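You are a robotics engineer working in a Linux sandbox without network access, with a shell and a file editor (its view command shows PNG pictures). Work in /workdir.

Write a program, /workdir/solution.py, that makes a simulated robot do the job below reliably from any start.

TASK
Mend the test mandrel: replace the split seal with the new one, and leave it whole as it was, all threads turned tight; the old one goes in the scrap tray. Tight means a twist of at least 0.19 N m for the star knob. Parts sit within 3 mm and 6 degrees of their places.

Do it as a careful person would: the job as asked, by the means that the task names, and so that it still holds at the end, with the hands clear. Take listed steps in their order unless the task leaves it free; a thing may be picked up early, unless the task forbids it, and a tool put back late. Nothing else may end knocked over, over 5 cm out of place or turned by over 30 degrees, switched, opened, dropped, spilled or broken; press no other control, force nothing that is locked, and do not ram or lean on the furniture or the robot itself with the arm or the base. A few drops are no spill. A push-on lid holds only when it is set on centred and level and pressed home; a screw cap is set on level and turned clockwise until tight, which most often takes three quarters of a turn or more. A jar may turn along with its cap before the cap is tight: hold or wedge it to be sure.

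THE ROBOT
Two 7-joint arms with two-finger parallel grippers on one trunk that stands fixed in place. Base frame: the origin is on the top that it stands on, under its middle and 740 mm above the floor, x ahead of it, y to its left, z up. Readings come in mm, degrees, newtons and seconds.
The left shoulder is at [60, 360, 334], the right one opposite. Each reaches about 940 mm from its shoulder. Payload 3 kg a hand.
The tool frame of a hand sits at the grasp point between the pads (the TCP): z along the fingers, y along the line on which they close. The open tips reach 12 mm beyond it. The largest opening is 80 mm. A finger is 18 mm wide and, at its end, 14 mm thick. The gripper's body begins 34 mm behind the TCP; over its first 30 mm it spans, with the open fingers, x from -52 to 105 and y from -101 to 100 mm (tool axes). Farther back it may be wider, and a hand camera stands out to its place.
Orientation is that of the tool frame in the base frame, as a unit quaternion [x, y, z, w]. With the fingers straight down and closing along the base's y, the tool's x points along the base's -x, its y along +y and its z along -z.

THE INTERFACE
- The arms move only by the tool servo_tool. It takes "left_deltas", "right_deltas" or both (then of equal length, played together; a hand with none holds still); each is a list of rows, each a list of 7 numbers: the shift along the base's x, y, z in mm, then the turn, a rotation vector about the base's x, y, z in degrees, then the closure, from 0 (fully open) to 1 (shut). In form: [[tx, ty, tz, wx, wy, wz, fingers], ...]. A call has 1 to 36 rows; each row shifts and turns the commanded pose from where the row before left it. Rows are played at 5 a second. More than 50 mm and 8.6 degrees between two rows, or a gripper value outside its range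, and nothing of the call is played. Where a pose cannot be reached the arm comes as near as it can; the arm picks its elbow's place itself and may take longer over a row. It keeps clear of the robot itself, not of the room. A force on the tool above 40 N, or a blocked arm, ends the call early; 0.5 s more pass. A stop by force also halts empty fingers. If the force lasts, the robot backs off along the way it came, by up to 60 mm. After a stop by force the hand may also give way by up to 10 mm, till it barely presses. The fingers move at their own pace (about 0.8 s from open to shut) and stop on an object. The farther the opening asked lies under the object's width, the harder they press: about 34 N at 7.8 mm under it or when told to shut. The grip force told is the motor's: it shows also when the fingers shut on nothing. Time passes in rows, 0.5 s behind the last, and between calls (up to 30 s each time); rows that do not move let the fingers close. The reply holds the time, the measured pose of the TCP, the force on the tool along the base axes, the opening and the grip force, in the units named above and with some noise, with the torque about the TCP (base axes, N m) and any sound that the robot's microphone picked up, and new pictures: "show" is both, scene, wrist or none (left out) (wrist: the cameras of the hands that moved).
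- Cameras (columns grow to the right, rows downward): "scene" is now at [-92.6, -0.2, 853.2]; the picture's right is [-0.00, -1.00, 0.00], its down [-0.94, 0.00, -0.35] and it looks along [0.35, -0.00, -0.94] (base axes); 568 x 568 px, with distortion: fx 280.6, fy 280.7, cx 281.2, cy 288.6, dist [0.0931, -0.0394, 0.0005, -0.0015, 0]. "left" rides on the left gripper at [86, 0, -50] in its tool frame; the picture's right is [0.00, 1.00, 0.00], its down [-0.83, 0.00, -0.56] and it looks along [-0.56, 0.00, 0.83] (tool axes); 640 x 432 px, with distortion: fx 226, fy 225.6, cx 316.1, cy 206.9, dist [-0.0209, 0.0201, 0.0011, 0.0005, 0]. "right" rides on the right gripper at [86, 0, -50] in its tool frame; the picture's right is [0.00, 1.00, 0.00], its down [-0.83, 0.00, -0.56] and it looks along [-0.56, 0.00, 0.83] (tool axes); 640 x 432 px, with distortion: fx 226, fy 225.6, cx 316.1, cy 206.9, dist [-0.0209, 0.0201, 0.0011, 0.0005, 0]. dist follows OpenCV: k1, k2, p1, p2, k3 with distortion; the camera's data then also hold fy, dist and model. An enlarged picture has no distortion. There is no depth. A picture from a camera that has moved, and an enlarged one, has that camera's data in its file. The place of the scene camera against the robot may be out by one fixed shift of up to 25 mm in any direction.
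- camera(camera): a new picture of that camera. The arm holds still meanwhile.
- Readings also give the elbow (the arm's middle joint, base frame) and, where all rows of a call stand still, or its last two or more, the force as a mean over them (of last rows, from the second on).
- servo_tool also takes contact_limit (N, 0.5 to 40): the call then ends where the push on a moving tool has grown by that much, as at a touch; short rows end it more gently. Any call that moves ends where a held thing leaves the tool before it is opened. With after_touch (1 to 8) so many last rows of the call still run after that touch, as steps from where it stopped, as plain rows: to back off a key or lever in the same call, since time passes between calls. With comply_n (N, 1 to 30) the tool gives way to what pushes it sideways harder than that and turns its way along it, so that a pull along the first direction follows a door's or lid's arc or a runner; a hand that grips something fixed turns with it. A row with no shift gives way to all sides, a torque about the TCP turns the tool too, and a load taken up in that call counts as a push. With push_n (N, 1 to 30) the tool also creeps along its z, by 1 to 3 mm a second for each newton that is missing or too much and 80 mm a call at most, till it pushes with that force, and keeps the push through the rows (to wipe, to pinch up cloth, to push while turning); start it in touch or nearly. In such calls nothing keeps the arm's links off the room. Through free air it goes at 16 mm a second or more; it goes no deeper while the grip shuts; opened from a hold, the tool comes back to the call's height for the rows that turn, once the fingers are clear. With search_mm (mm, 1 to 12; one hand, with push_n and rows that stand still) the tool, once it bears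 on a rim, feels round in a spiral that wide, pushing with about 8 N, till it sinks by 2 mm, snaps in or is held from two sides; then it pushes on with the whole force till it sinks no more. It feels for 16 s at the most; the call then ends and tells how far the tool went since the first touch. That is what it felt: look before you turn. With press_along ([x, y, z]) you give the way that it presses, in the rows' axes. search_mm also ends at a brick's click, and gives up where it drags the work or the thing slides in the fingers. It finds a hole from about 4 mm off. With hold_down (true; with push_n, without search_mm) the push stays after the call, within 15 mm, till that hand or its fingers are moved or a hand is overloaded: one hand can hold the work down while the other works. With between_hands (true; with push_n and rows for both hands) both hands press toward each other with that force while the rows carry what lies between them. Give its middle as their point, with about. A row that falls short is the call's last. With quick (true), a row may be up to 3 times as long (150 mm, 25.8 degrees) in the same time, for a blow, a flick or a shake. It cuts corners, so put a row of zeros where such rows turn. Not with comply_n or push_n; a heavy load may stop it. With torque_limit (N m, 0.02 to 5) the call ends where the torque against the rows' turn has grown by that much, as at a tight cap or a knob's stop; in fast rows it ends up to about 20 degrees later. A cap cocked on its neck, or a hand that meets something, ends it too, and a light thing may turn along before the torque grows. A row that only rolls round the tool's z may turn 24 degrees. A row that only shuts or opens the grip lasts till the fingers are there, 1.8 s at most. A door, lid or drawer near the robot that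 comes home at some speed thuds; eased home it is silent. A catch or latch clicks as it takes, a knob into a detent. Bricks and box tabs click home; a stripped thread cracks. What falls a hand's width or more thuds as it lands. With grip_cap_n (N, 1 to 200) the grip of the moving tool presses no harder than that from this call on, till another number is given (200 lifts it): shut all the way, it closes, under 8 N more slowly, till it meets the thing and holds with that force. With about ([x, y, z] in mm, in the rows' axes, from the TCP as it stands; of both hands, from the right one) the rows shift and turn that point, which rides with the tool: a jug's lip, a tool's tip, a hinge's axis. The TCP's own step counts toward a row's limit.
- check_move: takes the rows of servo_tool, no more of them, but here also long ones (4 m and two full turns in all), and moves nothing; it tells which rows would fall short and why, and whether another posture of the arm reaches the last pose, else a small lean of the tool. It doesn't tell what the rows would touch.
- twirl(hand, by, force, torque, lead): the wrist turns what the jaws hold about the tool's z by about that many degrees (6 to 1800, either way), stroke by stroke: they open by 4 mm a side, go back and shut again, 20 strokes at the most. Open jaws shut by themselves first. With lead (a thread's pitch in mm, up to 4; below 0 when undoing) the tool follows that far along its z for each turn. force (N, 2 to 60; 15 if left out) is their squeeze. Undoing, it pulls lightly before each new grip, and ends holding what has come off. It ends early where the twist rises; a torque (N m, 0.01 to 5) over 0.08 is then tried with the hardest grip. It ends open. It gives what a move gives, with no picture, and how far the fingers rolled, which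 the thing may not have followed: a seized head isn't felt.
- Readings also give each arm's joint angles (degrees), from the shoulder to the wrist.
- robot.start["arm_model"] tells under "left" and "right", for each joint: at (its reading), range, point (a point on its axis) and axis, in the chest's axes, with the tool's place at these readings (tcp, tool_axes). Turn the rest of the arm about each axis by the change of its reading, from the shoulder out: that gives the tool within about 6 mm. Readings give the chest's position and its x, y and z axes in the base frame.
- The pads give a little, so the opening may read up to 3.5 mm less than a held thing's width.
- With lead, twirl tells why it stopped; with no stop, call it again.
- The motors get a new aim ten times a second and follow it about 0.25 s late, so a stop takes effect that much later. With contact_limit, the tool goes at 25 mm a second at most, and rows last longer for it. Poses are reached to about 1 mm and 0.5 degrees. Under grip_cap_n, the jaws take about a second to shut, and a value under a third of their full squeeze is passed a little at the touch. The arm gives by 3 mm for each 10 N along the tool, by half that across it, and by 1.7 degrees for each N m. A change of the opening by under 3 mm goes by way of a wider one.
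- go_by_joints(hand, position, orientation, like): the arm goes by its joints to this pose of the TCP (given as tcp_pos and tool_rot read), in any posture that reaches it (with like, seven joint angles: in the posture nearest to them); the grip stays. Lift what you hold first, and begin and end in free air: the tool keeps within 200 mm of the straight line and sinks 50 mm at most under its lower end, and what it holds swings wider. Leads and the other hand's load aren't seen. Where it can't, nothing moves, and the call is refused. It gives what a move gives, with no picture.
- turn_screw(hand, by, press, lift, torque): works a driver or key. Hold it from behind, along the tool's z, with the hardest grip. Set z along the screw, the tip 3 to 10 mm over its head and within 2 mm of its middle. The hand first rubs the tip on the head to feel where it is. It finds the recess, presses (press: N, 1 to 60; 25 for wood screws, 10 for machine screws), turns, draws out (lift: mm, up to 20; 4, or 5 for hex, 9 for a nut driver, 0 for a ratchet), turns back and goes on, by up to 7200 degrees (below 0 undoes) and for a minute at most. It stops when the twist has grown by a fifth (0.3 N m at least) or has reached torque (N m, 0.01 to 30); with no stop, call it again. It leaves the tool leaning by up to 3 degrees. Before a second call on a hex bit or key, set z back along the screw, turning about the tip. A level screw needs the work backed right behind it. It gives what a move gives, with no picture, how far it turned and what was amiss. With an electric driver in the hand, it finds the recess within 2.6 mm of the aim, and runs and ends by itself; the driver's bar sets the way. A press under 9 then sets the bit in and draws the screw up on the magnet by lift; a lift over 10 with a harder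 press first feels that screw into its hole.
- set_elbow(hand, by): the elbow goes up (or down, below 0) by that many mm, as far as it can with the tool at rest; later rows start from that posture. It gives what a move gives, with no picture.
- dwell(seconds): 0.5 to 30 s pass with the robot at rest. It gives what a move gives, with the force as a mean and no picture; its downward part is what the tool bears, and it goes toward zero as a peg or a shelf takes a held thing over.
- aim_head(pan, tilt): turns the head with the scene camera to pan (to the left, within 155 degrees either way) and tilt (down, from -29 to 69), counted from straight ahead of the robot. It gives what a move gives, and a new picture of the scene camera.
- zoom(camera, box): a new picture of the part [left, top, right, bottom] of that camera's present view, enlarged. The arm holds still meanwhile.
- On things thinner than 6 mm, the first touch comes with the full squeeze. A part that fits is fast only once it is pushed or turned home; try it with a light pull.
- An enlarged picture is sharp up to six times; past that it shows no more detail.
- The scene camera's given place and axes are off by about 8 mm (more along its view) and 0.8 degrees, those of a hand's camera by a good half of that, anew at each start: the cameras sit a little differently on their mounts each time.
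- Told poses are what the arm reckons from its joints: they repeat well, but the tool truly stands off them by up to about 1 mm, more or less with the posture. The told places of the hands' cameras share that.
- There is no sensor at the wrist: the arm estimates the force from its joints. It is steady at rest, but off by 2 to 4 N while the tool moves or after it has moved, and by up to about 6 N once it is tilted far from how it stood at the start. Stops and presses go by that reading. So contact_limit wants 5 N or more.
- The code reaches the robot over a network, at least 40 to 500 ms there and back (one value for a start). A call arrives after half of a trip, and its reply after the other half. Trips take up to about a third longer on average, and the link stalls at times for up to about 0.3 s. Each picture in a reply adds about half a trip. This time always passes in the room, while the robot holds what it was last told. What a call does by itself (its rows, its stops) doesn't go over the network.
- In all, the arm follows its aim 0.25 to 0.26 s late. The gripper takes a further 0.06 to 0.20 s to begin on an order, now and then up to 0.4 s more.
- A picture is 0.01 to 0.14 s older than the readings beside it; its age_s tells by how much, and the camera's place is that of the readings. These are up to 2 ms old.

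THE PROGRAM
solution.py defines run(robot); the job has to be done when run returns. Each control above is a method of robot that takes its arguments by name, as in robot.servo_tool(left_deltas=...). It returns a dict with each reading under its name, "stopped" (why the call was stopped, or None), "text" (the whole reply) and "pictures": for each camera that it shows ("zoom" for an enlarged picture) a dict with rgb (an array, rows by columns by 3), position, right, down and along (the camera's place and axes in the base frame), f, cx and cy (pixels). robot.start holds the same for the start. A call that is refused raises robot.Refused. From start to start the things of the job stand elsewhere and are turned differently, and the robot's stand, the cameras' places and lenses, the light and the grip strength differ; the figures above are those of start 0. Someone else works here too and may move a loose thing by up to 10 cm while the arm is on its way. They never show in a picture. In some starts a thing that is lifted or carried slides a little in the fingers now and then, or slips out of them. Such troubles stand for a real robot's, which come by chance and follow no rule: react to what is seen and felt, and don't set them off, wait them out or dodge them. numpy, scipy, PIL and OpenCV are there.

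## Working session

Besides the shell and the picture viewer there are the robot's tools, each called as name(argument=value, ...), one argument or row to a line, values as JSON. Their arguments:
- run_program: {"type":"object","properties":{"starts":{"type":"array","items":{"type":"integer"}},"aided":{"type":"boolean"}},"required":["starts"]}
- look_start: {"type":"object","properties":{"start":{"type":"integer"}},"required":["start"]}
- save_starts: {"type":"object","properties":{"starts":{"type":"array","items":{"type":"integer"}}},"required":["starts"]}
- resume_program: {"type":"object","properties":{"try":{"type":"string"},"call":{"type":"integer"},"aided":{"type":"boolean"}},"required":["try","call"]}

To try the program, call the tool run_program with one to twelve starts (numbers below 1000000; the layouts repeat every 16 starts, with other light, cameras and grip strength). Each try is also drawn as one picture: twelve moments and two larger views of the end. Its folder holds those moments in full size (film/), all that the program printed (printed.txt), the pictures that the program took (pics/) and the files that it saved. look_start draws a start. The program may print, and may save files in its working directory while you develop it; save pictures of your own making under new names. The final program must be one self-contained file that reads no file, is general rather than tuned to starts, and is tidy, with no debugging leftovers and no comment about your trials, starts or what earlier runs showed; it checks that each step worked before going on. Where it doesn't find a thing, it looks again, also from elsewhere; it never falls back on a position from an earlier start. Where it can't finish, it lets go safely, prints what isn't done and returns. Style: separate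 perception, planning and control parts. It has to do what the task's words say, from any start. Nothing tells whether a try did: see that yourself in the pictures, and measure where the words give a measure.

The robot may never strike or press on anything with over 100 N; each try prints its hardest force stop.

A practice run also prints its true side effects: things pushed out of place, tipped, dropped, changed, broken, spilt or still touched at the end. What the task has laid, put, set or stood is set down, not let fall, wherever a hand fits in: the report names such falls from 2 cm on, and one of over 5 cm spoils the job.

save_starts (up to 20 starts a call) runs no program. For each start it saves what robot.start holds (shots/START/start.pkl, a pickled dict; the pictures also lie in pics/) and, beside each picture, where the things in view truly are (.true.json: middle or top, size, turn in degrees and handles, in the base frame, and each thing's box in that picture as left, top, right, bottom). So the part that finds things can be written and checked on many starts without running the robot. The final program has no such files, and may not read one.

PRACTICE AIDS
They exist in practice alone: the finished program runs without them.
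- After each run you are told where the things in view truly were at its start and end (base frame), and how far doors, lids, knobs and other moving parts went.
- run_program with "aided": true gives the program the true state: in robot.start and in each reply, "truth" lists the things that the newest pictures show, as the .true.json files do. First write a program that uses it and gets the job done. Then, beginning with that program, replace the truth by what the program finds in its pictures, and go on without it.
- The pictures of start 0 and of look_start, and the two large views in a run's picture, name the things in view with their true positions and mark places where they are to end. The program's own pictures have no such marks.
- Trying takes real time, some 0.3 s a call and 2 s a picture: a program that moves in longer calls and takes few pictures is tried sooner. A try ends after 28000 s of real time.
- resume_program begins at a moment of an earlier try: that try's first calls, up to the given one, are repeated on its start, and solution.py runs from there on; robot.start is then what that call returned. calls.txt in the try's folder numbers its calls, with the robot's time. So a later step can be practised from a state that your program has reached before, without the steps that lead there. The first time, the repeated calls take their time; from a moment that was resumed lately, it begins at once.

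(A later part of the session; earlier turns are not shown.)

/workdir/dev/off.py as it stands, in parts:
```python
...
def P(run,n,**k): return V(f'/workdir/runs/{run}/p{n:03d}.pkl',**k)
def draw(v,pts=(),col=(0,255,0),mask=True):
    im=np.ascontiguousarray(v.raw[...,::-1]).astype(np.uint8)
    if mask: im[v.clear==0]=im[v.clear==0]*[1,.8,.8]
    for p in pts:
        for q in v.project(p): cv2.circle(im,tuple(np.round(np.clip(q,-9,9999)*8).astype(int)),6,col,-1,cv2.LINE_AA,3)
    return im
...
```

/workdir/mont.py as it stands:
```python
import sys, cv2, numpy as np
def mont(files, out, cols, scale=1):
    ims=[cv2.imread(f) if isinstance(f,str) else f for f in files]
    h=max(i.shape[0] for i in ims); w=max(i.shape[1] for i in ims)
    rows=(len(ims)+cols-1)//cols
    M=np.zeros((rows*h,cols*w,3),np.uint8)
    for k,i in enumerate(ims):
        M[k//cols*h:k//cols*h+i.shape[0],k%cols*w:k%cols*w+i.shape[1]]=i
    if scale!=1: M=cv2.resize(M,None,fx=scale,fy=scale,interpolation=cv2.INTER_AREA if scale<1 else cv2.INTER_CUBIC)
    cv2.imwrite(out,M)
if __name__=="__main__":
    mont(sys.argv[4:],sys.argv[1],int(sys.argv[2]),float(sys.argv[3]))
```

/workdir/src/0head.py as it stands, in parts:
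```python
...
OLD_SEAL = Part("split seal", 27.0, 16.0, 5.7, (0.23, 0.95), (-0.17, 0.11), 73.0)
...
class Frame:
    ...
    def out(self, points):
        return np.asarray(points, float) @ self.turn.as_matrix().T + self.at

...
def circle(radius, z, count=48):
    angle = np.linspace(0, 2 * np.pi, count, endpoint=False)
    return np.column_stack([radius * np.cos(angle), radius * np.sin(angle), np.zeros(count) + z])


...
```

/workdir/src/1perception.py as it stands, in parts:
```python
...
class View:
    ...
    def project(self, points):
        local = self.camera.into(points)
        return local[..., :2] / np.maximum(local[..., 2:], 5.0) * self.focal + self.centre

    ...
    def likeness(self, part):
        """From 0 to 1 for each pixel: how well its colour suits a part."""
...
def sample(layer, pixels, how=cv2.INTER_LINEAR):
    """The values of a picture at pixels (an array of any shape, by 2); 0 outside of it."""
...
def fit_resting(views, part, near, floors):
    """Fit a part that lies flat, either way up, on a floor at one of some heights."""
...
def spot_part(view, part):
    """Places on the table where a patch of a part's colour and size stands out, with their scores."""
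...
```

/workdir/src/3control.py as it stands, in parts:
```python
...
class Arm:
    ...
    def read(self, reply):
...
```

```bash
cd /workdir; cat src/3control.py
```

```text
# ======================================================================================
# Control
# ======================================================================================

CAMERA_IN_TOOL = Frame(np.array([86.0, 0.0, -50.0]), spin([0, -CAMERA_DOWN, 0]) * spin(UP * 90))
ROWS_PER_CALL = 36
TORQUE_DOUBT = 0.15  # N m by which the reading of a twist may be off
# Postures, as joint angles; the same angles give mirrored postures on the two arms.
RESTING = np.array([0.0, 0, 0, 58, 0, 122, 0])           # upper arm upright, hand high ahead
READY = np.array([55.0, 0, 0, 90, 0, 90, 0])             # upper arm upright, hand over the table
FINGERS_UP = np.array([0.0, 15, 55, 150, 150, 155, -90])  # over the table, for the other hand to take from


class Arm:
    """One arm: its readings, the pose that it was last told, and its moves."""

    def __init__(self, robot, hand):
        self.robot, self.hand = robot, hand
        self.mount, self.calibrated = np.zeros(6), False
        self.cast = colour_cast(robot.start["pictures"][hand])
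        self.facing = 0.0  # the bearing that its shoulder is turned to; None while it works
        self.read(robot.start)
        self.closure = 1 - self.width / FULL_OPENING
        self.adopt_measured_pose()

    def read(self, reply):
        def reading(name):
            return np.array(reply[f"{self.hand}_{name}"], float)
        self.tool = Frame(reading("tcp_pos"), Rotation.from_quat(reading("tool_rot")))
        self.force, self.torque = reading("ft_force"), reading("ft_torque")
        self.width, self.squeeze = float(reading("gripper_width")), float(reading("grip_force"))
        self.joints = reading("joint angles")
        return reply["stopped"] if "stopped" in reply else None

    def adopt_measured_pose(self):
        yaw, pitch, _ = (self.tool.turn * FINGERS_DOWN.inv()).as_euler("ZYX", degrees=True)
        likely = yaw_for_wrist(self.hand, self.tool.at, self.joints[6])
        self.aim, self.pose = self.tool, np.append(self.tool.at, [likely + wrap(yaw - likely), pitch])

    def rows(self, waypoints, step, turn):
        frames = [self.aim] + [tool_frame(pose) for pose in steps_along(self.pose, waypoints, step, turn)]
        rows = []
        for before, after in zip(frames, frames[1:]):
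            change = np.append(after.at - before.at, (after.turn * before.turn.inv()).as_rotvec(degrees=True))
            pieces = int(norm(change[3:]) / (turn + 0.5)) + 1
            rows += [(change / pieces).tolist() + [float(np.clip(self.closure, 0, 1))]] * pieces
        return rows

    def can_follow(self, waypoints):
        try:
            reply = self.robot.check_move(**{f"{self.hand}_deltas": self.rows(waypoints, 200, 45)})
        except self.robot.Refused:
            return False
        return "every row is in reach" in reply["text"]

    def play(self, waypoints, step=36.0, turn=7.5, **limits):
        """Move through waypoints. Returns why the robot stopped early, or None."""
        rows = self.rows(waypoints, step, turn)
        for first in range(0, len(rows), ROWS_PER_CALL):
            stopped = self.read(self.robot.servo_tool(
                **{f"{self.hand}_deltas": rows[first:first + ROWS_PER_CALL]}, **limits))
            if stopped:
                self.adopt_measured_pose()
                return stopped
        self.pose = np.array(waypoints[-1], float)
        self.aim = tool_frame(self.pose)
        return None

    def go(self, *waypoints, step=36.0):
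        """Move through free air, and make sure of having arrived."""
        for route in (waypoints, waypoints[-1:], waypoints[-1:]):
            stopped = self.play(route, step)
            if stopped:
                raise Trouble(f"the {self.hand} arm was stopped: {stopped}")
            if norm(self.tool.at - self.aim.at) < 3 and (self.tool.turn * self.aim.turn.inv()).magnitude() < 0.04:
                return
            self.adopt_measured_pose()
        raise NoWay(f"the {self.hand} arm fell short of its goal")

    def settle(self, pose, tolerance=0.35):
        """Move to a pose close by and trim away what the arm is left off it sideways."""
        self.go(pose, step=12.0)
        for _ in range(4):
            miss = (self.tool.at - pose[:3]) * [1, 1, 0]
            if norm(miss) < tolerance:
                return
            self.aim = Frame(self.aim.at + 0.7 * miss, self.aim.turn)
            self.go(pose)

    def feel(self, pose, force, step=3.0):
        """Move slowly to a pose. Returns whether a touch ended the move."""
        return self.play([pose], step, contact_limit=force) is not None

    def set_opening(self, width):
        self.closure = 1 - width / FULL_OPENING
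        if abs(self.width - width) > 1:
            self.read(self.robot.servo_tool(**{f"{self.hand}_deltas": [[0.0] * 6 + [self.closure]]}))

    def holds(self, part):
        return self.squeeze > 3 and -9 < self.width - 2 * part.radius < 4

    def close_round(self, part, grip):
        """From over a part, go down round it and shut the fingers on it."""
        self.set_opening(part.opening)
        self.settle(shifted(grip, UP * 24), tolerance=0.7)
        if self.feel(grip, 8) and self.tool.at[2] > grip[2] + 3.5:
            raise Trouble(f"the fingers met something on their way round the {part.name}")
        self.set_opening(0.0)
        if not self.holds(part):
            raise Trouble(f"the fingers shut to {self.width:.0f} mm, not on the {part.name}")

    def twirl(self, degrees, **options):
        """Turn the knob along its thread. Returns the robot's word on why it stopped."""
        stopped = self.read(self.robot.twirl(hand=self.hand, by=degrees, force=25,
                                             lead=float(np.copysign(THREAD_PITCH, degrees)), **options))
        self.adopt_measured_pose()
        self.closure = 1.0 if self.holds(KNOB) else 1 - self.width / FULL_OPENING
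        return stopped or ""

    def steady_twist(self):
        """The torque about the upright, read at rest."""
        self.read(self.robot.dwell(seconds=0.5))
        return self.torque[2]

    def bears_twist(self, twist):
        """Whether what the fingers grip stands up to a clockwise twist."""
        slack = self.steady_twist()
        for _ in range(8):
            self.play([self.pose - [0, 0, 0, 1.2, 0]])
            if self.steady_twist() - slack > twist + TORQUE_DOUBT:
                return True
        return False

    def look(self, points=None):
        """A picture of the hand's camera: all of its view, or enlarged round some points."""
        if points is None:
            picture = self.robot.camera(camera=self.hand)["pictures"][self.hand]
        else:
            whole = self.robot.start["pictures"][self.hand]
            local = (self.tool * CAMERA_IN_TOOL).into(points)
            pixels = local[:, :2] / np.maximum(local[:, 2:], 20) * whole["f"] + [whole["cx"], whole["cy"]]
            size = np.array(np.shape(whole["rgb"])[1::-1])
            low = np.clip(pixels.min(0) - 18, 0, size - 60)
            box = [int(edge) for edge in (*low, *np.clip(pixels.max(0) + 18, low + 60, size))]
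            picture = self.robot.zoom(camera=self.hand, box=box)["pictures"]["zoom"]
        view = View(picture, self.mount, self.cast)
        view.hide_hand(self.tool, self.width)
        return view

    def pose_at_joints(self, joints):
        model = self.robot.start["arm_model"][self.hand]
        moved = Frame(np.array(self.robot.start["chest position"], float), Rotation.identity())
        for angle, reading, point, axis in zip(joints, model["at"], model["point"], model["axis"]):
            turn = spin(unit(np.array(axis, float)) * (angle - reading))
            moved = moved * Frame(point - turn.apply(point), turn)
        return moved * Frame(np.array(model["tcp"], float), Rotation.from_matrix(np.array(model["tool_axes"]).T))

    def swing(self, *postures):
        """Go through postures by the joints."""
        for joints in postures:
            goal = self.pose_at_joints(joints)
            if norm(goal.at - self.tool.at) < 10:
                continue
            stopped = self.read(self.robot.go_by_joints(
                hand=self.hand, position=goal.at.tolist(), orientation=goal.turn.as_quat().tolist(),
                like=joints.tolist()))
            self.adopt_measured_pose()
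            if stopped:
                raise Trouble(f"the {self.hand} arm was stopped: {stopped}")

    def roll_forearm(self, posture):
        """Go to a posture with the hand the other way up, in short swings."""
        count = int(abs(posture[4] - self.joints[4]) / 15) + 1
        self.swing(*np.linspace(self.joints, posture, count + 1)[1:])

    def rest(self, facing):
        """Hold the hand high ahead of its shoulder, whose slim side is turned to a bearing."""
        if self.facing is None:
            self.swing(READY)
        below = np.append(self.pose_at_joints(RESTING).at - [8, 0, 100], [0, 0])
        self.go(at_height(self.pose, np.clip(self.pose[2], HIGH + 50, below[2])), below)
        self.swing(RESTING + SIDE[self.hand] * facing * np.array([-1, 0, 1, 0, 0, 0, 0]))
        self.facing = facing

    def wake(self):
        """Come from the start, from rest or from high over the table to the first survey pose."""
        at_start, self.facing = self.facing == 0, None
        if not at_start:
            self.swing(READY)
        self.go(at_height(self.pose, HIGH + 50), survey_poses(self.hand, 0)[0])
```

```bash
cd /workdir; cat src/4job.py
```

```text
# ======================================================================================
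# The job
# ======================================================================================

PARTS = (KNOB, RING, OLD_SEAL, NEW_SEAL)
TRIES = 6
RESTING_BEARING = 70.0  # a resting arm's shoulder is turned this far toward the other arm


class Job:
    """The steps of the repair. One arm works at a time while the other rests out of its way."""

    def __init__(self, robot):
        self.robot = robot
        self.arm, self.idle = Arm(robot, "right"), Arm(robot, "left")
        self.bench = Bench()
        self.load = None

    # ---- Getting about ----

    def find_route(self, goals, checks=60):
        """The first of some poses that the hand can get to, and its route to the hover over it."""
        options = ((goal, route) for goal in goals for route in islice(
            routes(self.bench, self.arm.hand, self.arm.pose, hover_over(self.bench, goal), self.arm.width, self.load), 6))
        for goal, route in islice(options, checks):
            if self.arm.can_follow(route + [goal]):
                return goal, route
        raise NoWay(f"the {self.arm.hand} hand finds no way to its goal")

    def travel(self, *poses):
        """Go to the first of some poses that the hand can get to."""
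        arm = self.arm
        for pose in poses:
            if np.allclose(pose, arm.pose):
                return
            high = min(arm.pose[2], pose[2]) > HIGH - 50
            for route in [[pose]] if high else routes(self.bench, arm.hand, arm.pose, pose, arm.width, self.load):
                if arm.can_follow(route):
                    arm.go(*route)
                    return
        raise NoWay(f"the {arm.hand} hand finds no way to where it would look")

    def withdraw(self):
        self.travel(*(survey_poses(self.arm.hand, round_number)[0] for round_number in (0, 2)))

    def use(self, hand):
        if hand != self.arm.hand:
            self.withdraw()
            self.arm.rest(SIDE[hand] * RESTING_BEARING)
            self.arm, self.idle = self.idle, self.arm
            self.arm.wake()
        if not self.arm.calibrated:
            self.calibrate_camera()

    def make_room(self, point):
        """Turn the resting arm's shoulder out of the way of work close to it."""
        wrist = wrist_centre(self.arm.hand, np.append(point, [0, 0])) - SHOULDER[self.idle.hand]
        if norm(wrist[:2]) < 260 and abs(bearing(wrist) - self.idle.facing) > 20:
            self.idle.rest(bearing(wrist))

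    # ---- Looking ----

    def wide_view(self):
        view = self.arm.look()
        view.hide_robot()
        if self.load:
            view.hide((self.arm.tool * self.load.frame).out(1.2 * rim_points(self.load.part)))
        return view

    def loose_parts(self):
        return [part for part in self.bench.parts if part not in self.bench.stack()]

    def survey(self, needed, hoped_for=()):
        """Look over the table, from other places too, till the things with these names are seen."""
        missing = {*needed, *hoped_for}
        for round_number in range(SURVEY_ROUNDS):
            views = []
            for pose in survey_poses(self.arm.hand, round_number):
                try:
                    self.travel(pose)
                except NoWay:
                    continue
                views.append(self.wide_view())
            if views:
                parts = [part for part in PARTS if part.name in missing or part in self.loose_parts()]
                missing -= update_bench(self.bench, views, parts)
            if not missing:
                return
        if missing & set(needed):
            raise Trouble("not found: " + ", ".join(missing & set(needed)))

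    def mandrel_view(self):
        return self.arm.look(self.bench.mandrel.out(np.vstack([BOLTS, circle(24, self.bench.column_height())])))

    def calibrate_camera(self):
        """Look at the mandrel from several sides to learn its axis and how the hand's camera sits."""
        views, stack = [], self.bench.stack()
        for pose in mandrel_view_poses(self.bench, self.arm.hand):
            self.travel(pose)
            views.append(self.mandrel_view())
        self.arm.mount, self.bench.mandrel = calibrate(
            views, self.bench.mandrel, 1.0 if self.idle.calibrated else 20.0, stack[-1] if stack else None)
        self.arm.calibrated = True
        self.bench.parts.update({part: self.bench.mandrel * flat_frame(0, 0, part.seat) for part in stack})

    def fit_close_up(self, part, near):
        view = self.arm.look(near + corners(-np.full(3, part.radius), np.full(3, part.radius)))
        if self.bench.on_post(near):
            return fit_on_post([view], part, self.bench.mandrel)
        return fit_lying([view], part, near, self.bench.floors_near(near))

    def look_closely(self, part, near):
        """Look for a part under the hand, if need be from a second side. Returns its pose, or None."""
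        hover, fits = self.arm.pose, [self.fit_close_up(part, near)]
        if fits[0][1] < 0.8:
            with suppress(NoWay):
                self.travel(*second_look_poses(self.arm.hand, hover))
                fits.append(self.fit_close_up(part, near))
                self.travel(hover)
        frame, support = best_fit(fits)
        if support < 0.68:
            self.bench.parts.pop(part, None)
            return None
        self.bench.parts[part] = frame
        return frame

    def search(self, part):
        """Look for a lost part: on the post, then at each likely spot that is seen from on high."""
        self.travel(mandrel_view_poses(self.bench, self.arm.hand)[-1])
        if self.look_closely(part, self.bench.mandrel.at + UP * (part.seat + 8)):
            return
        fits = [(None, 0.66)]
        for pose in chain(*(survey_poses(self.arm.hand, number) for number in range(SURVEY_ROUNDS))):
            with suppress(NoWay):
                self.travel(pose)
                view = self.wide_view()
                update_bench(self.bench, [view], self.loose_parts())
                for place, _ in spot_part(view, part):
                    if best_fit(fits)[1] < 0.8:
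                        fits.append(self.fit_close_up(part, place))
            if best_fit(fits)[1] >= 0.8:
                break
        if best_fit(fits)[0] is None:
            raise Trouble(f"the {part.name} is nowhere to be seen")
        self.bench.parts[part] = best_fit(fits)[0]

    def check_load(self):
        """Make sure that the load is still held, and see how it lies in the fingers now."""
        part, tool = self.load.part, self.arm.tool
        view = self.arm.look((tool * self.load.frame).out(1.25 * rim_points(part)))
        frame, support = fit_held(view, part, tool, self.load.frame)
        if not self.arm.holds(part):
            raise Trouble(f"the {part.name} has left the fingers")
        if support > 0.55:
            self.load.frame = frame

    # ---- Picking up ----

    def approach(self, part):
        """Bring the open hand over a part, following it if it has been moved. Returns the grip pose."""
        for _ in range(4):
            expected = self.bench.parts[part]
            self.make_room(expected.at)
            self.arm.set_opening(FULL_OPENING)
            goal, route = self.find_route(grip_poses(self.bench, self.arm.hand, part, self.arm.pose[3]))
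            self.arm.go(*route[:-1])
            if not self.bench.on_post(expected.at):
                update_bench(self.bench, [self.wide_view()], self.loose_parts())
                if not self.still_suits(goal, part, expected):
                    continue
            self.arm.go(route[-1])
            if not self.look_closely(part, self.bench.parts[part].at):
                raise Trouble(f"the {part.name} is not where it was")
            if self.still_suits(goal, part, expected) and np.allclose(self.arm.pose, route[-1]):
                return shifted(goal, self.bench.parts[part].at - expected.at)
        raise Trouble(f"the place of the {part.name} does not settle")

    def still_suits(self, goal, part, expected):
        """Whether a planned grip holds good after a new look."""
        seen = self.bench.parts[part]
        pose = shifted(goal, seen.at - expected.at)
        return (norm(seen.at - expected.at) < 6 and norm(seen.axis - expected.axis) < 0.2
                and ease(self.bench, self.arm.hand, pose, finger_points(part.opening), part) is not None)

    def unscrew(self, grip):
        """Turn the gripped knob till it comes off its thread."""
        for turns in range(1, 13):
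            self.arm.twirl(-360)
            if self.arm.holds(KNOB):
                self.arm.set_opening(0.0)
                return
            self.arm.go([*shifted(grip, UP * min(turns, 7) * THREAD_PITCH)[:3], self.arm.pose[3], 0.0])
        raise Trouble("the star knob does not come off")

    def pick(self, part, destination):
        """Take up a part, if possible with a hand that also reaches its destination."""
        frame = self.bench.parts[part]
        hands = ["right", "left"]
        if part is KNOB and frame.tilt > 150:  # it will change hands, so both must be ready
            self.use("left")
            hands.reverse()
        hands.sort(key=lambda hand: (not reaches_upright(hand, frame.at), not reaches_upright(hand, destination)))
        for hand in hands:
            try:
                self.use(hand)
                grip = self.approach(part)
                break
            except NoWay:
                if hand == hands[-1]:
                    del self.bench.parts[part]  # so that it is looked for afresh
                    raise
        self.arm.close_round(part, grip)
        held = self.bench.parts[part].seen_from(self.arm.tool)
        held.at[1] = 0.0
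        if part is KNOB and self.bench.on_post(grip):
            self.unscrew(grip)
        del self.bench.parts[part]
        self.load = Load(part, held)
        if self.arm.feel(hover_over(self.bench, self.arm.pose), 22, step=5.0) or not self.arm.holds(part):
            self.release()
            raise Trouble(f"the {part.name} did not come along")

    def turn_over(self):
        """Right an upturned knob: its hand holds it up from below, and the other takes it from above."""
        giver, taker = self.arm, self.idle
        self.check_load()
        if abs(level_pitch(self.load)) > 8 or not taker.calibrated:
            raise NoWay("the star knob cannot be passed on as it is held")
        self.withdraw()
        taker.rest(0.0)
        try:
            giver.swing(READY)
            giver.roll_forearm(FINGERS_UP)
            self.check_load()
            offered = giver.tool * self.load.frame
            grip = taking_pose(taker.hand, giver.tool, offered)
            taker.go(shifted(grip, UP * 90))
            taker.close_round(KNOB, grip)
            self.arm, self.idle, self.load = taker, giver, Load(KNOB, offered.seen_from(taker.tool))
        finally:
            self.idle.set_opening(FULL_OPENING)
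            taker.go(at_height(taker.pose, max(taker.pose[2], giver.tool.at[2] + 90)), step=20.0)
            taker.rest(SIDE[giver.hand] * RESTING_BEARING)
            giver.roll_forearm(READY)
            self.idle.rest(SIDE[self.arm.hand] * RESTING_BEARING)
            self.arm.wake()

    # ---- Putting down ----

    def release(self):
        """Open the fingers and draw them up clear of what they held."""
        self.arm.set_opening(self.load.part.opening)
        self.load = None
        self.arm.go(hover_over(self.bench, self.arm.pose), step=12.0)
        self.arm.set_opening(FULL_OPENING)

    def lay_down(self, find_spots):
        """Set the load down on the first of some spots that can be had, and see that it lies there."""
        arm, part = self.arm, self.load.part
        for _ in range(4):
            goal, route = self.find_route(pose for spot in islice(find_spots(), 12) for pose in
                                          laying_poses(self.bench, arm.hand, self.load, spot, arm.pose[3])[:3])
            spot = tool_frame(goal).out(self.load.frame.at)
            arm.go(*route[:-1])
            before = things_distance(self.bench, spot[None])
            update_bench(self.bench, [self.wide_view()], self.loose_parts())
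            if (abs(things_distance(self.bench, spot[None]) - before) < 8
                    and ease(self.bench, arm.hand, goal, finger_points(part.opening), part) is not None):
                break
        else:
            raise Trouble(f"no settled spot for the {part.name}")
        arm.go(route[-1])
        self.check_load()
        goal = laying_pose(self.bench, self.load, spot, *goal[3:])
        arm.feel(shifted(goal, UP * 5), 8, step=5.0)
        arm.feel(shifted(goal, UP * -2), 6, step=1.2)
        if not arm.holds(part) or arm.tool.at[2] > goal[2] + 6:
            raise Trouble(f"the {part.name} did not get down to its spot")
        self.release()
        if not self.look_closely(part, spot):
            raise Trouble(f"the {part.name} is not where it was laid")

    def lay_aside(self, hands=None):
        self.lay_down(lambda: free_spots(self.bench, hands or [self.arm.hand], self.load.part))

    def lay_in_scrap_tray(self):
        self.lay_down(lambda: tray_spots(self.bench.scrap_tray))
        if not self.is_scrapped():
            raise Trouble("the split seal does not lie flat in the scrap tray")

    def is_scrapped(self):
        seal = self.bench.parts[OLD_SEAL]
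        return covers(self.bench.scrap_tray, TRAY, seal.at, OLD_SEAL.radius - 2) and abs(seal.axis[2]) > 0.99

    def lower_onto_post(self, height):
        """Centre the load over the post and lower it till its middle is at a height, or under it."""
        arm, part = self.arm, self.load.part
        yaw = post_yaw(self.bench, arm.hand)

        def seated(axis):
            if abs(level_pitch(self.load)) > 24:
                raise NoWay(f"the {part.name} lies too askew in the fingers")
            return carrying_pose(self.load, axis + UP * height, yaw, level_pitch(self.load))

        arm.go(*self.find_route([seated(self.bench.mandrel.at)])[1])
        axis = sight_axis(arm.look(self.bench.mandrel.out(BOLTS)), self.bench.mandrel)
        self.check_load()
        goal = seated(axis)
        arm.settle(shifted(goal, UP * (STUD_TOP + 4 + part.height / 2 - height)))
        arm.feel(shifted(goal, -UP), 7 if part is KNOB else 14, step=1.0 if part is KNOB else 2.5)
        if arm.holds(part) and arm.tool.at[2] > goal[2] + 2:
            arm.play([arm.pose] * 4, push_n=10, search_mm=4, press_along=[0, 0, -1])
            arm.adopt_measured_pose()
        if not arm.holds(part) or arm.tool.at[2] > goal[2] + 2:
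            raise Trouble(f"the {part.name} did not go down on the post")

    def slide_onto_post(self):
        part = self.load.part
        self.lower_onto_post(part.seat)
        self.release()
        self.check_seated(part)

    def check_seated(self, part):
        seat = self.bench.mandrel.at + UP * part.seat
        frame = self.look_closely(part, seat)
        if frame is None or norm(frame.at - seat) > 2.8 or frame.tilt > 5:
            raise Trouble(f"the {part.name} is not on its seat")

    def screw_on(self):
        """Set the knob on the stud and turn it till it stands up to the twist that is asked for."""
        arm = self.arm
        self.lower_onto_post(STUD_TOP + KNOB.height / 2 - 3.5)
        centre = arm.pose[:2]
        self.bench.parts[KNOB], self.load = arm.tool * self.load.frame, None
        for _ in range(12):
            stiff = "twist" in arm.twirl(360, torque=1.6 * TIGHT)
            arm.go(np.array([*centre, max(arm.pose[2], KNOB.seat + KNOB.grip_height), arm.pose[3], 0.0]))
            if stiff:
                arm.set_opening(0.0)
                if arm.holds(KNOB) and arm.bears_twist(TIGHT):
                    break
        else:
            raise Trouble("the star knob does not get tight")
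        arm.set_opening(FULL_OPENING)
        arm.go(hover_over(self.bench, arm.pose), step=12.0)
        self.check_seated(KNOB)

    # ---- Steps, each tried again from what is then seen ----

    def get_ready(self):
        self.idle.rest(-SIDE[self.idle.hand] * RESTING_BEARING)
        self.arm.wake()
        self.survey(["mandrel"], ["leaflet"])
        self.bench.parts.update({part: self.bench.mandrel * flat_frame(0, 0, part.seat) for part in PARTS[:3]})
        self.calibrate_camera()
        self.withdraw()
        self.bench = Bench(self.bench.mandrel, parts=self.bench.parts)
        self.survey(["scrap tray", NEW_SEAL.name], ["leaflet", "seal tray"])

    def move(self, part, put):
        """Pick up a part and put it; where that hand or grip cannot, lay it down to be taken anew."""
        for _ in range(4):
            if self.load is None:
                if part not in self.bench.parts:
                    self.search(part)
                self.pick(part, self.bench.scrap_tray.at if part is OLD_SEAL else self.bench.mandrel.at + UP * part.seat)
            try:
                if is_upturned(self.load):
                    self.turn_over()
                return put()
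            except NoWay:
                self.lay_aside(list(SIDE))
        raise Trouble(f"no hand gets the {part.name} to its place")

    def check_scrap(self):
        if self.load is None:
            self.survey(["scrap tray", OLD_SEAL.name])
        if self.load or not self.is_scrapped():
            self.move(OLD_SEAL, self.lay_in_scrap_tray)

    def back_off(self):
        """After a trouble: keep what is still held, and draw the hand up into free air."""
        arm = self.arm
        arm.steady_twist()
        if self.load and not arm.holds(self.load.part):
            self.load = None
        if self.load is None and arm.squeeze > 3 and arm.width > 3:
            arm.set_opening(min(arm.width + 8, FULL_OPENING))
        if arm.pose[2] < STUD_TOP + 30:
            arm.play([hover_over(self.bench, arm.pose)], step=8.0)
        if self.load is None:
            arm.set_opening(FULL_OPENING)

    def attempt(self, step):
        """Do a step. After a trouble, try again; after several, straighten the arm and look round first."""
        for troubles in range(TRIES):
            try:
                if troubles:
                    self.back_off()
                if troubles > 1 and self.bench.mandrel:
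                    self.withdraw()
                    self.arm.wake()
                    self.survey([])
                step()
                return True
            except (Trouble, self.robot.Refused) as trouble:
                print(f"Trouble: {trouble}.")
        return False

    def let_go(self):
        """Set down what is still held: on a free spot, or else on whatever lies under the hand."""
        with suppress(Trouble, self.robot.Refused):
            self.back_off()
            if self.load:
                self.lay_aside()
        if self.load:
            self.arm.feel(at_height(self.arm.pose, 15), 7, step=5.0)
            self.release()

    def steps(self):
        return [("find the things", self.get_ready),
                ("take off the star knob", lambda: self.move(KNOB, self.lay_aside)),
                ("take off the pressure ring", lambda: self.move(RING, self.lay_aside)),
                ("lay the split seal in the scrap tray", lambda: self.move(OLD_SEAL, self.lay_in_scrap_tray)),
                ("fit the new seal", lambda: self.move(NEW_SEAL, self.slide_onto_post)),
                ("refit the pressure ring", lambda: self.move(RING, self.slide_onto_post)),
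                ("screw the star knob on tight", lambda: self.move(KNOB, self.screw_on)),
                ("see that the split seal still lies in the scrap tray", self.check_scrap)]


def run(robot):
    job = Job(robot)
    steps = job.steps()
    while steps and job.attempt(steps[0][1]):
        steps.pop(0)
    with suppress(Trouble, robot.Refused):
        if steps:
            job.let_go()
        job.withdraw()
    print(f"Not done: {'; '.join(name for name, _ in steps)}." if steps else "The mandrel is mended.")
```

```bash
cd /workdir; cat dev/harness.py dev/off.py dev/ed.py dev/lg.sh dev/mkresume.py
```

```text
# ---------------- DEV HARNESS ----------------
import pickle as _pk, traceback as _tb, time as _time
np.set_printoptions(suppress=True, precision=1, linewidth=220)
_LOG = None
_S = dict(n=0, t=0, pics=0, truth={}, job=None)
_N = {KNOB: 'star knob', RING: 'pressure ring', OLD_SEAL: 'split seal', NEW_SEAL: 'seal'}
def _log(*a):
    print('%4d %6.1f' % (_S['n'], _S['t']), *a, file=_LOG, flush=True)
class _Spy:
    def __init__(s, r): s._r = r; s.start = r.start; s.Refused = r.Refused
    def __getattr__(s, name):
        f = getattr(s._r, name)
        def call(**k):
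            _S['n'] += 1
            try: r = f(**k)
            except s.Refused as e:
                _log('   REFUSED', name, e); raise
            _S['t'] = r.get('t', _S['t'])
            for t in r.get('truth') or []: _S['truth'][t['name']] = t
            hand = k.get('hand') or k.get('camera') or ('left' if 'left_deltas' in k else 'right')
            opt = {a: b for a, b in k.items() if not a.endswith('deltas') and a not in ('hand', 'position', 'orientation')}
            if name in ('camera', 'zoom'):
                j = _S['job']; a = j.arm; pic = dict(list(r['pictures'].values())[0])
                pic['rgb'] = cv2.imencode('.png', np.ascontiguousarray(pic['rgb']))[1]
                _pk.dump(dict(pic=pic, truth=r.get('truth') or [], tcp=a.tool.at, rot=a.tool.turn.as_quat(), width=a.width, mount=a.mount, cast=a.cast, state=_state()), open('p%03d.pkl' % _S['n'], 'wb'))
                _log('   ', name, opt)
            elif name == 'check_move':
                if 'every row is in reach' not in r['text']: _log('    check', r['text'][:260].replace('\n', ' '))
            else:
                g = lambda x: np.array(r[hand + '_' + x])
                e = (Rotation.from_quat(g('tool_rot')) * FINGERS_DOWN.inv()).as_euler('ZYX', degrees=True)
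                snd = [l for l in r['text'].split('\n') if 'sound' in l or 'heard' in l or 'rolled' in l]
                _log('   ', name[:5], hand[0], len(k.get(hand + '_deltas', [])), opt or '', g('tcp_pos'), e, 'F', g('ft_force'), 'Tz', g('ft_torque')[2], 'w', g('gripper_width'), g('grip_force'), 'q', g('joint angles').round().astype(int), r['stopped'] or '', snd or '')
                _pk.dump((_S['n'], _state()), open('states.pkl', 'ab'))
            return r
        return call
def _fr(f): return None if f is None else (f.at.copy(), f.turn.as_quat())
def _state():
    j = _S['job']; b = j.bench
    return dict(hand=j.arm.hand, arms={a.hand: (a.mount, a.calibrated, a.facing) for a in (j.arm, j.idle)}, load=j.load and (j.load.part.name, _fr(j.load.frame)),
                parts={p.name: _fr(f) for p, f in b.parts.items()}, **{k: _fr(getattr(b, k)) for k in ('mandrel', 'scrap_tray', 'seal_tray', 'leaflet')})
def _show(x):
    if isinstance(x, Frame): return '<%s tilt %.1f head %.0f>' % (x.at, x.tilt, x.heading)
    if isinstance(x, Part): return x.name
    if isinstance(x, (tuple, list, set)): return '(' + ', '.join(_show(y) for y in x) + ')'
    if isinstance(x, float): return '%.2f' % x
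    if isinstance(x, (np.ndarray, str, int, bool, np.bool_)) or x is None: return str(x)
    return type(x).__name__
def _tr(part):
    t = _S['truth'].get(_N[part]); return '' if t is None else 'TRUE %s tilt %s' % (t['centre'], t.get('tilt'))
def _wrap(owner, name, enter=True):
    f = getattr(owner, name) if owner else globals()[name]
    def g(*a, **k):
        args = _show(a[1:] if owner else [x for x in a if isinstance(x, (Part, bool))])
        if enter: _log('>', name, args)
        try: r = f(*a, **k)
        except Trouble as e:
            _log('!', name, e); raise
        if not enter or r is not None:
            _log('=', name, args, _show(r), 'world ' + _show(a[2] * r[0]) if name == 'fit_held' else '', *[_tr(x) for x in a if isinstance(x, Part)])
        return r
    if owner: setattr(owner, name, g)
    else: globals()[name] = g
for _n in ('use', 'survey', 'pick', 'approach', 'unscrew', 'lay_down', 'lower_onto_post', 'screw_on', 'back_off', 'release', 'move', 'withdraw', 'turn_over', 'let_go', 'check_scrap'): _wrap(Job, _n)
_wrap(Job, 'find_route', False); _wrap(Arm, 'bears_twist', False)
for _n in ('find_leaflet', 'find_tray', 'find_plate', 'find_part', 'calibrate', 'sight_axis', 'fit_held', 'fit_on_post', 'fit_lying'): _wrap(None, _n, False)
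_init = Job.__init__
def _i(self, robot): _S['job'] = self; _init(self, robot)
Job.__init__ = _i
_run = run
def run(robot):
    global _LOG
    _LOG = open('log.txt', 'w'); t = _time.time()
    try: _run(_Spy(robot))
    except Exception:
        _log(_tb.format_exc()); print('CRASH', _tb.format_exc()[-400:])
    print('calls', _S['n'], 't', _S['t'], 'real', round(_time.time() - t))
import sys,pickle,time,glob; sys.path.insert(0,'/workdir')
from mont import mont
exec(''.join(open(f'/workdir/src/{n}.py').read() for n in ('0head','1perception','2planning','3control','4job')))
np.set_printoptions(suppress=True,precision=2,linewidth=200)
N={KNOB:'star knob',RING:'pressure ring',OLD_SEAL:'split seal',NEW_SEAL:'seal'}
BY={p.name:p for p in N}
def load(f): return pickle.load(open(f,'rb'))
def FR(t): return None if t is None else Frame(np.array(t[0]),Rotation.from_quat(t[1]))
def bench_of(s): return Bench(*[FR(s[k]) for k in ('mandrel','scrap_tray','seal_tray','leaflet')],{BY[k]:FR(v) for k,v in s['parts'].items()})
def V(f,mount=None,robot=False):
    d=load(f); pic=dict(d['pic'])
    if pic['rgb'].ndim<3: pic['rgb']=cv2.imdecode(pic['rgb'],1)
    v=View(pic,d.get('mount',np.zeros(6)) if mount is None else mount,d.get('cast',np.ones(3))); v.tool=Frame(d['tcp'],Rotation.from_quat(d['rot'])); v.hide_hand(v.tool,d['width'])
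    if robot: v.hide_robot()
    v.T={t['name']:t for t in d['truth']}; v.raw=pic['rgb']; v.d=d
    if 'state' in d: v.bench=bench_of(d['state']); l=d['state']['load']; v.load=l and Load(BY[l[0]],FR(l[1]))
    return v
def P(run,n,**k): return V(f'/workdir/runs/{run}/p{n:03d}.pkl',**k)
def draw(v,pts=(),col=(0,255,0),mask=True):
    im=np.ascontiguousarray(v.raw[...,::-1]).astype(np.uint8)
    if mask: im[v.clear==0]=im[v.clear==0]*[1,.8,.8]
    for p in pts:
        for q in v.project(p): cv2.circle(im,tuple(np.round(np.clip(q,-9,9999)*8).astype(int)),6,col,-1,cv2.LINE_AA,3)
    return im
def ol(v,part,f): return f.out(outline(v,part,f)[0])
if __name__=="__main__" and len(sys.argv)>3 and sys.argv[0].endswith('off.py'):
    ims=[];run=None
    for a in sys.argv[3:]:
        if a.isdigit(): im=draw(P(run,int(a)),mask=False); cv2.putText(im,f'{run} {a}',(4,16),0,.55,(255,0,255),2); ims.append(im)
        else: run=a
    mont(ims,'/workdir/pics/m.png',int(sys.argv[1]),float(sys.argv[2]))
class F:
    def __init__(s,n): s.p='/workdir/src/'+{0:'0head',1:'1perception',2:'2planning',3:'3control',4:'4job'}[n]+'.py' if isinstance(n,int) else n; s.t=open(s.p).read()
    def r(s,a,b):
        assert a in s.t, ('missing',a); s.t=s.t.replace(a,b); return s
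    def cut(s,a,b,new):
        i=s.t.index(a); j=len(s.t) if b is None else s.t.index(b,i+1); s.t=s.t[:i]+new+s.t[j:]; return s
    def w(s): open(s.p,'w').write(s.t)
#!/bin/sh
# lg.sh RUN from to [all]
awk -v a=$2 -v b=$3 '$1>=a && $1<=b' runs/$1/log.txt | if [ -n "$4" ]; then cat; else grep -v -E '^ *[0-9]+ +[0-9.]+ +(servo|dwell).*\]  $|zoom|camera|find_route|> (use|move|approach|release)'; fi | sed -e 's/  */ /g; s/\[ /[/g; s/the force on the tool changed by as much as was asked.*/TOUCH/; s/contact_limit/cl/' | cut -c1-${W:-190}
# mkresume.py RUN CALL FIRST_STEP  -> dev/res.py (append after harness): restores the job's beliefs
import sys,pickle,glob,base64
run,call,step=sys.argv[1],int(sys.argv[2]),int(sys.argv[3])
f=open(f'runs/{run}/states.pkl','rb'); st=None
while True:
    try: n,s=pickle.load(f)
    except EOFError: break
    if n<=call: st=s
cast={}
for p in sorted(glob.glob(f'runs/{run}/p*.pkl')):
    d=pickle.load(open(p,'rb')); cast[d['state']['hand']]=d['cast']
s0=pickle.load(open('shots/0/start.pkl','rb'))
blob=base64.b64encode(pickle.dumps((st,cast,s0['arm_model']))).decode()
open('dev/res.py','w').write(f'''
import base64 as _b64
_ST,_CAST,_AM=_pk.loads(_b64.b64decode("{blob}"))
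def _FR(t): return None if t is None else Frame(np.array(t[0]),Rotation.from_quat(t[1]))
def _fake(robot):
    robot.start.setdefault("arm_model",_AM)
    robot.start["pictures"]={{h:dict(rgb=np.ones((432,640,3))*(130*_CAST.get(h,np.ones(3))*GRIPPER_COLOUR-8),f=226,cx=316.1,cy=206.9) for h in SIDE}}
_init2=Job.__init__
def _i2(self,robot):
    _fake(robot); _init2(self,robot); BY={{p.name:p for p in PARTS}}
    if _ST["hand"]!=self.arm.hand: self.arm,self.idle=self.idle,self.arm
    for a in (self.arm,self.idle): a.mount,a.calibrated,a.facing=_ST["arms"][a.hand]
    self.bench=Bench(*[_FR(_ST[k]) for k in ("mandrel","scrap_tray","seal_tray","leaflet")],{{BY[k]:_FR(v) for k,v in _ST["parts"].items()}})
    if _ST["load"] and self.arm.squeeze>3 and self.arm.width>5: self.load=Load(BY[_ST["load"][0]],_FR(_ST["load"][1])); self.arm.closure=1.0
Job.__init__=_i2
_steps=Job.steps
Job.steps=lambda self:_steps(self)[{step}:]
''')
```

```bash
cd /workdir; grep -n "check_scrap" runs/022_start2/log.txt | head; W=160 dev/lg.sh 022_start2 $(grep "> check_scrap" runs/022_start2/log.txt | head -1 | awk '{print $1}') 9999 all | head -40; cat runs/022_start2/printed.txt
```

```text
350: 229  731.8 > check_scrap ()
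377: 247  752.0 ! check_scrap not found: split seal
380: 248  754.2 > check_scrap ()
407: 266  770.7 ! check_scrap not found: split seal
422: 275  782.4 > check_scrap ()
449: 293  800.7 ! check_scrap not found: split seal
464: 302  811.9 > check_scrap ()
491: 320  830.3 ! check_scrap not found: split seal
506: 329  841.5 > check_scrap ()
533: 347  859.9 ! check_scrap not found: split seal
 229 731.8 zoom {'camera': 'right', 'box': [236, 165, 399, 340]}
 229 731.8 = fit_on_post (star knob) (<[195.7 79.9 108.5] tilt 0.0 head 23>, 0.95) TRUE [195.0, 80.0, 109.0] tilt 0
 229 731.8 > check_scrap ()
 229 731.8 > survey ((scrap tray, split seal))
 231 736.4 servo r 17 [300.3 -60. 401.1] [0.4 33.8 -0. ] F [-1.8 1.5 -2.1] Tz 0.24 w 79.9 0.0 q [15 -16 22 124 25 100 32] 
 232 736.4 camera {'camera': 'right'}
 234 739.1 servo r 7 [300.2 170.3 400. ] [0. 34.1 0. ] F [0.9 1. -0.5] Tz 0.21 w 79.9 0.0 q [27 18 34 90 20 93 59] 
 235 739.1 camera {'camera': 'right'}
 235 739.1 = find_leaflet () <[406. 203.7 0. ] tilt 0.0 head -4> 
 235 739.1 = find_tray (True) <[196.8 -170.2 0. ] tilt 0.0 head 0> 
 235 739.1 = find_tray (False) <[204.8 317.2 0. ] tilt 0.0 head 0> 
 235 739.1 = find_part (split seal) None TRUE [198.0, -170.0, 12.0] tilt 0
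 237 741.9 servo r 3 [360.5 230.3 400.2] [0. 34.1 0. ] F [-0.5 0.8 -1.5] Tz 0.12 w 79.9 0.2 q [35 38 32 60 11 102 65] 
 238 741.9 camera {'camera': 'right'}
 240 745.8 servo r 13 [370.5 -230.2 400.5] [0.1 34.1 0.3] F [-0.3 2.5 -1. ] Tz 0.25 w 79.9 0.1 q [3 -18 12 126 12 105 13] 
 241 745.8 camera {'camera': 'right'}
 241 745.8 = find_leaflet () <[406. 203.7 0. ] tilt 0.0 head -4> 
 241 745.8 = find_tray (True) <[196.4 -172.2 0. ] tilt 0.0 head 0> 
 241 745.8 = find_tray (False) <[204. 317.2 0. ] tilt 0.0 head 1> 
 241 745.8 = find_part (split seal) None TRUE [198.0, -170.0, 12.0] tilt 0
 243 749.8 servo r 10 [230.1 60.6 360.4] [0. 34.1 0. ] F [-0.8 1.9 0.5] Tz 0.27 w 79.9 0.0 q [16 -8 38 122 32 88 45] 
 244 749.8 camera {'camera': 'right'}
 246 752.0 servo r 5 [380.9 40.2 440.6] [0. 34.1 0. ] F [0.5 1.8 -2.1] Tz 0.3 w 79.9 0.1 q [12 8 32 94 20 104 45] 
 247 752.0 camera {'camera': 'right'}
 247 752.0 = find_leaflet () <[406. 203.7 0. ] tilt 0.0 head -4> 
 247 752.0 = find_tray (True) <[196.4 -170.6 0. ] tilt 0.0 head 0> 
 247 752.0 = find_tray (False) <[204.8 316.8 0. ] tilt 0.0 head -0> 
 247 752.0 = find_part (split seal) None TRUE [198.0, -170.0, 12.0] tilt 0
 247 752.0 ! survey not found: split seal
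 247 752.0 ! check_scrap not found: split seal
 247 752.0 > back_off ()
 248 754.2 dwell r 0 {'seconds': 0.5} [380.8 40.2 440.5] [0. 34.1 0.1] F [0.8 1.5 -1.7] Tz 0.33 w 79.9 0.1 q [12 8 32 94 20 104 45] 
 248 754.2 > check_scrap ()
 248 754.2 > survey ((scrap tray, split seal))
 250 755.8 servo r 4 [301.1 -59.9 400.5] [-0.1 34.1 0.2] F [-2.8 1.6 -0.5] Tz 0.22 w 79.9 0.2 q [9 -17 27 124 26 101 31] 
 251 755.8 camera {'camera': 'right'}
 253 758.3 servo r 7 [300.4 171. 400.1] [0.1 34.1 -0.2] F [-0.7 0.3 0.6] Tz 0.25 w 79.9 0.1 q [23 19 39 90 18 92 60] 
 254 758.3 camera {'camera': 'right'}
 254 758.3 = find_leaflet () <[406. 203.7 0. ] tilt 0.0 head -4> 
 254 758.3 = find_tray (True) <[196.8 -170.6 0. ] tilt 0.0 head 0> 
Trouble: the pressure ring is not where it was.
Trouble: not found: split seal.
Trouble: not found: split seal.
Trouble: not found: split seal.
Trouble: not found: split seal.
Trouble: not found: split seal.
Trouble: not found: split seal.
Not done: see that the split seal still lies in the scrap tray.
calls 377 t 893.3 real 609
```

```bash
cd /workdir; cat > /tmp/a.py <<'E'
exec(open('dev/off.py').read())
vs=[P('022_start2',n,robot=True) for n in (232,235)]
b=vs[0].bench
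print(b.parts[OLD_SEAL].at)
f,s=fit_resting(vs,OLD_SEAL,b.parts[OLD_SEAL].at,[4.0]); print(f.at,s)
for v in vs:
    f,s=fit_resting([v],OLD_SEAL,b.parts[OLD_SEAL].at,[4.0]); print(f.at,s, spot_part(v,OLD_SEAL))
v=vs[0]
c=v.project(f.at).astype(int)
im=draw(v,mask=False); crop=cv2.resize(im[c[1]-45:c[1]+45,c[0]-45:c[0]+45],None,fx=4.8,fy=4.8,interpolation=cv2.INTER_NEAREST)
lk=(v.likeness(OLD_SEAL)*255).astype(np.uint8); lk=cv2.resize(np.dstack([lk]*3)[c[1]-45:c[1]+45,c[0]-45:c[0]+45],None,fx=4.8,fy=4.8,interpolation=cv2.INTER_NEAREST)
px=v.project(f.out(circle(19,8,12))); print(sample(v.warmth,px),sample(v.greenness,px),sample(v.rgb,px)[:3], v.d['cast'])
cv2.imwrite('pics/m.png',np.hstack([im,crop,lk]))
E
python3 /tmp/a.py
```

```text
[ 197.61 -170.17   11.98]
[ 200.48 -169.78   11.93] 0.5812253554662069
[ 199.84 -170.31   12.02] 0.708616574605306 [(array([ 198. , -171. ,    9.6]), np.float32(0.606302))]
[ 200.87 -169.18   12.  ] 0.5305766264597574 [(array([ 201. , -174. ,    9.6]), np.float32(0.7167008)), (array([441. , 354. ,   9.6]), np.float32(0.3177415))]
[0.55 0.54 0.53 0.52 0.52 0.52 0.54 0.54 0.53 0.51 0.55 0.53] [ 0.01  0.03 -0.    0.02  0.    0.01  0.03  0.   -0.    0.02  0.02  0.03] [[106.16  79.21  57.89]
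 [102.93  78.18  56.88]
 [110.57  82.98  62.02]] [1.03 1.   0.97]
```

View /workdir/pics/m.png

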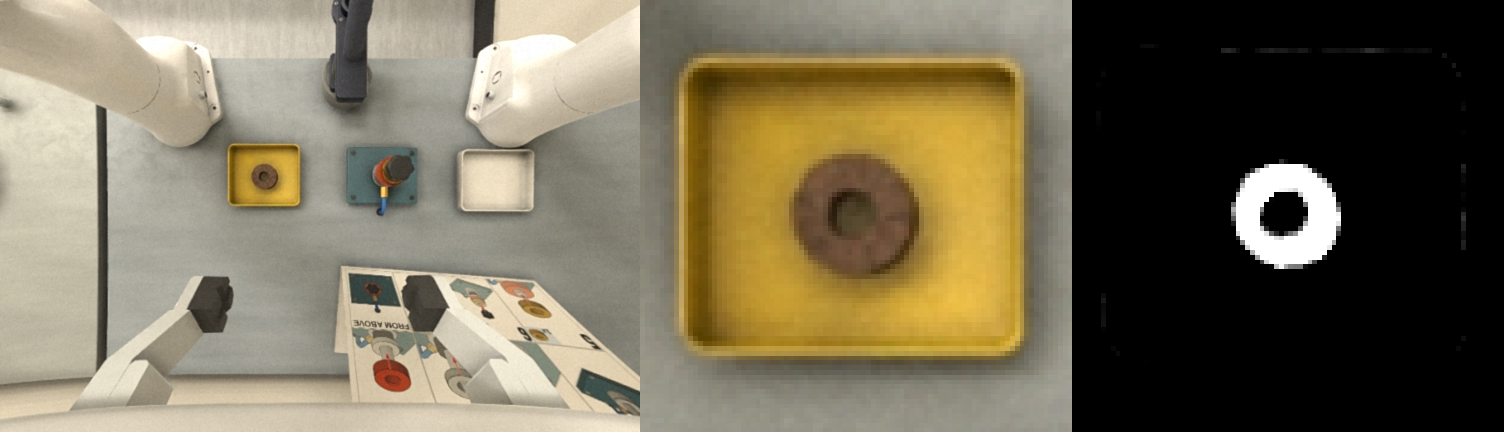

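```bash
cd /workdir; cat runs/022_start17/printed.txt; grep -n "fit_lying (star" runs/022_start17/log.txt | cut -c1-200 | head; python3 - <<'E'
exec(open('dev/off.py').read())
import glob
v=P('022_start17',284); b=v.bench
print(b.mandrel.at,b.leaflet.at,b.leaflet.heading,b.seal_tray and b.seal_tray.at,{p.name:(f.at,f.axis) for p,f in b.parts.items()})
E
ls runs/022_start17/p2[78]*.pkl; python3 dev/off.py 2 1 022_start17 283 284
```

```text
Trouble: the right arm was stopped: stopped in row 18 (right hand): the held thing left the tool; the commanded pose is now the measured one.
Trouble: the new seal is not where it was.
Trouble: the star knob did not come along.
Trouble: the left hand finds no way to its goal.
Trouble: the left hand finds no way to its goal.
Trouble: the left hand finds no way to its goal.
Trouble: the left hand finds no way to its goal.
Trouble: the left hand finds no way to its goal.
Not done: screw the star knob on tight; see that the split seal still lies in the scrap tray.
calls 382 t 820.3 real 526
79:  58  301.1 = fit_lying (star knob) (<[310.7 132.   13.2] tilt 0.1 head 12>, 0.97)  TRUE [310.0, 132.0, 13.0] tilt 0
377: 236  560.0 = fit_lying (star knob) (<[311.1 183.7  13.3] tilt 0.1 head -19>, 0.94)  TRUE [310.0, 183.0, 13.0] tilt 0
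410: 260  593.3 = fit_lying (star knob) (<[317.6 160.1  17.8] tilt 46.9 head 32>, 1.00)  TRUE [316.0, 162.0, 18.0] tilt 47
456: 284  635.6 = fit_lying (star knob) (<[316.7 164.3  17.8] tilt 47.2 head 33>, 1.00)  TRUE [316.0, 162.0, 18.0] tilt 47
508: 313  687.9 = fit_lying (star knob) (<[316.6 164.6  17.8] tilt 47.2 head 33>, 1.00)  TRUE [316.0, 162.0, 18.0] tilt 47
560: 342  739.8 = fit_lying (star knob) (<[316.7 164.5  17.8] tilt 47.2 head 33>, 1.00)  TRUE [316.0, 162.0, 18.0] tilt 47
612: 371  791.5 = fit_lying (star knob) (<[316.6 164.7  17.8] tilt 47.1 head 33>, 1.00)  TRUE [316.0, 162.0, 18.0] tilt 47
[195.96  80.34   0.  ] [351.2  19.5   0. ] -7.600000000000001 [204.2 321.2   0. ] {'split seal': (array([ 195.87, -166.4 ,   12.  ]), array([ 0., -0.,  1.])), 'new seal': (array([195.64,  79.82,  73.14]), array([ 0., -0.,  1.])), 'pressure ring': (array([195.86,  80.08,  87.57]), array([-0.,  0.,  1.]))}
runs/022_start17/p272.pkl
runs/022_start17/p275.pkl
runs/022_start17/p278.pkl
runs/022_start17/p283.pkl
runs/022_start17/p284.pkl
```

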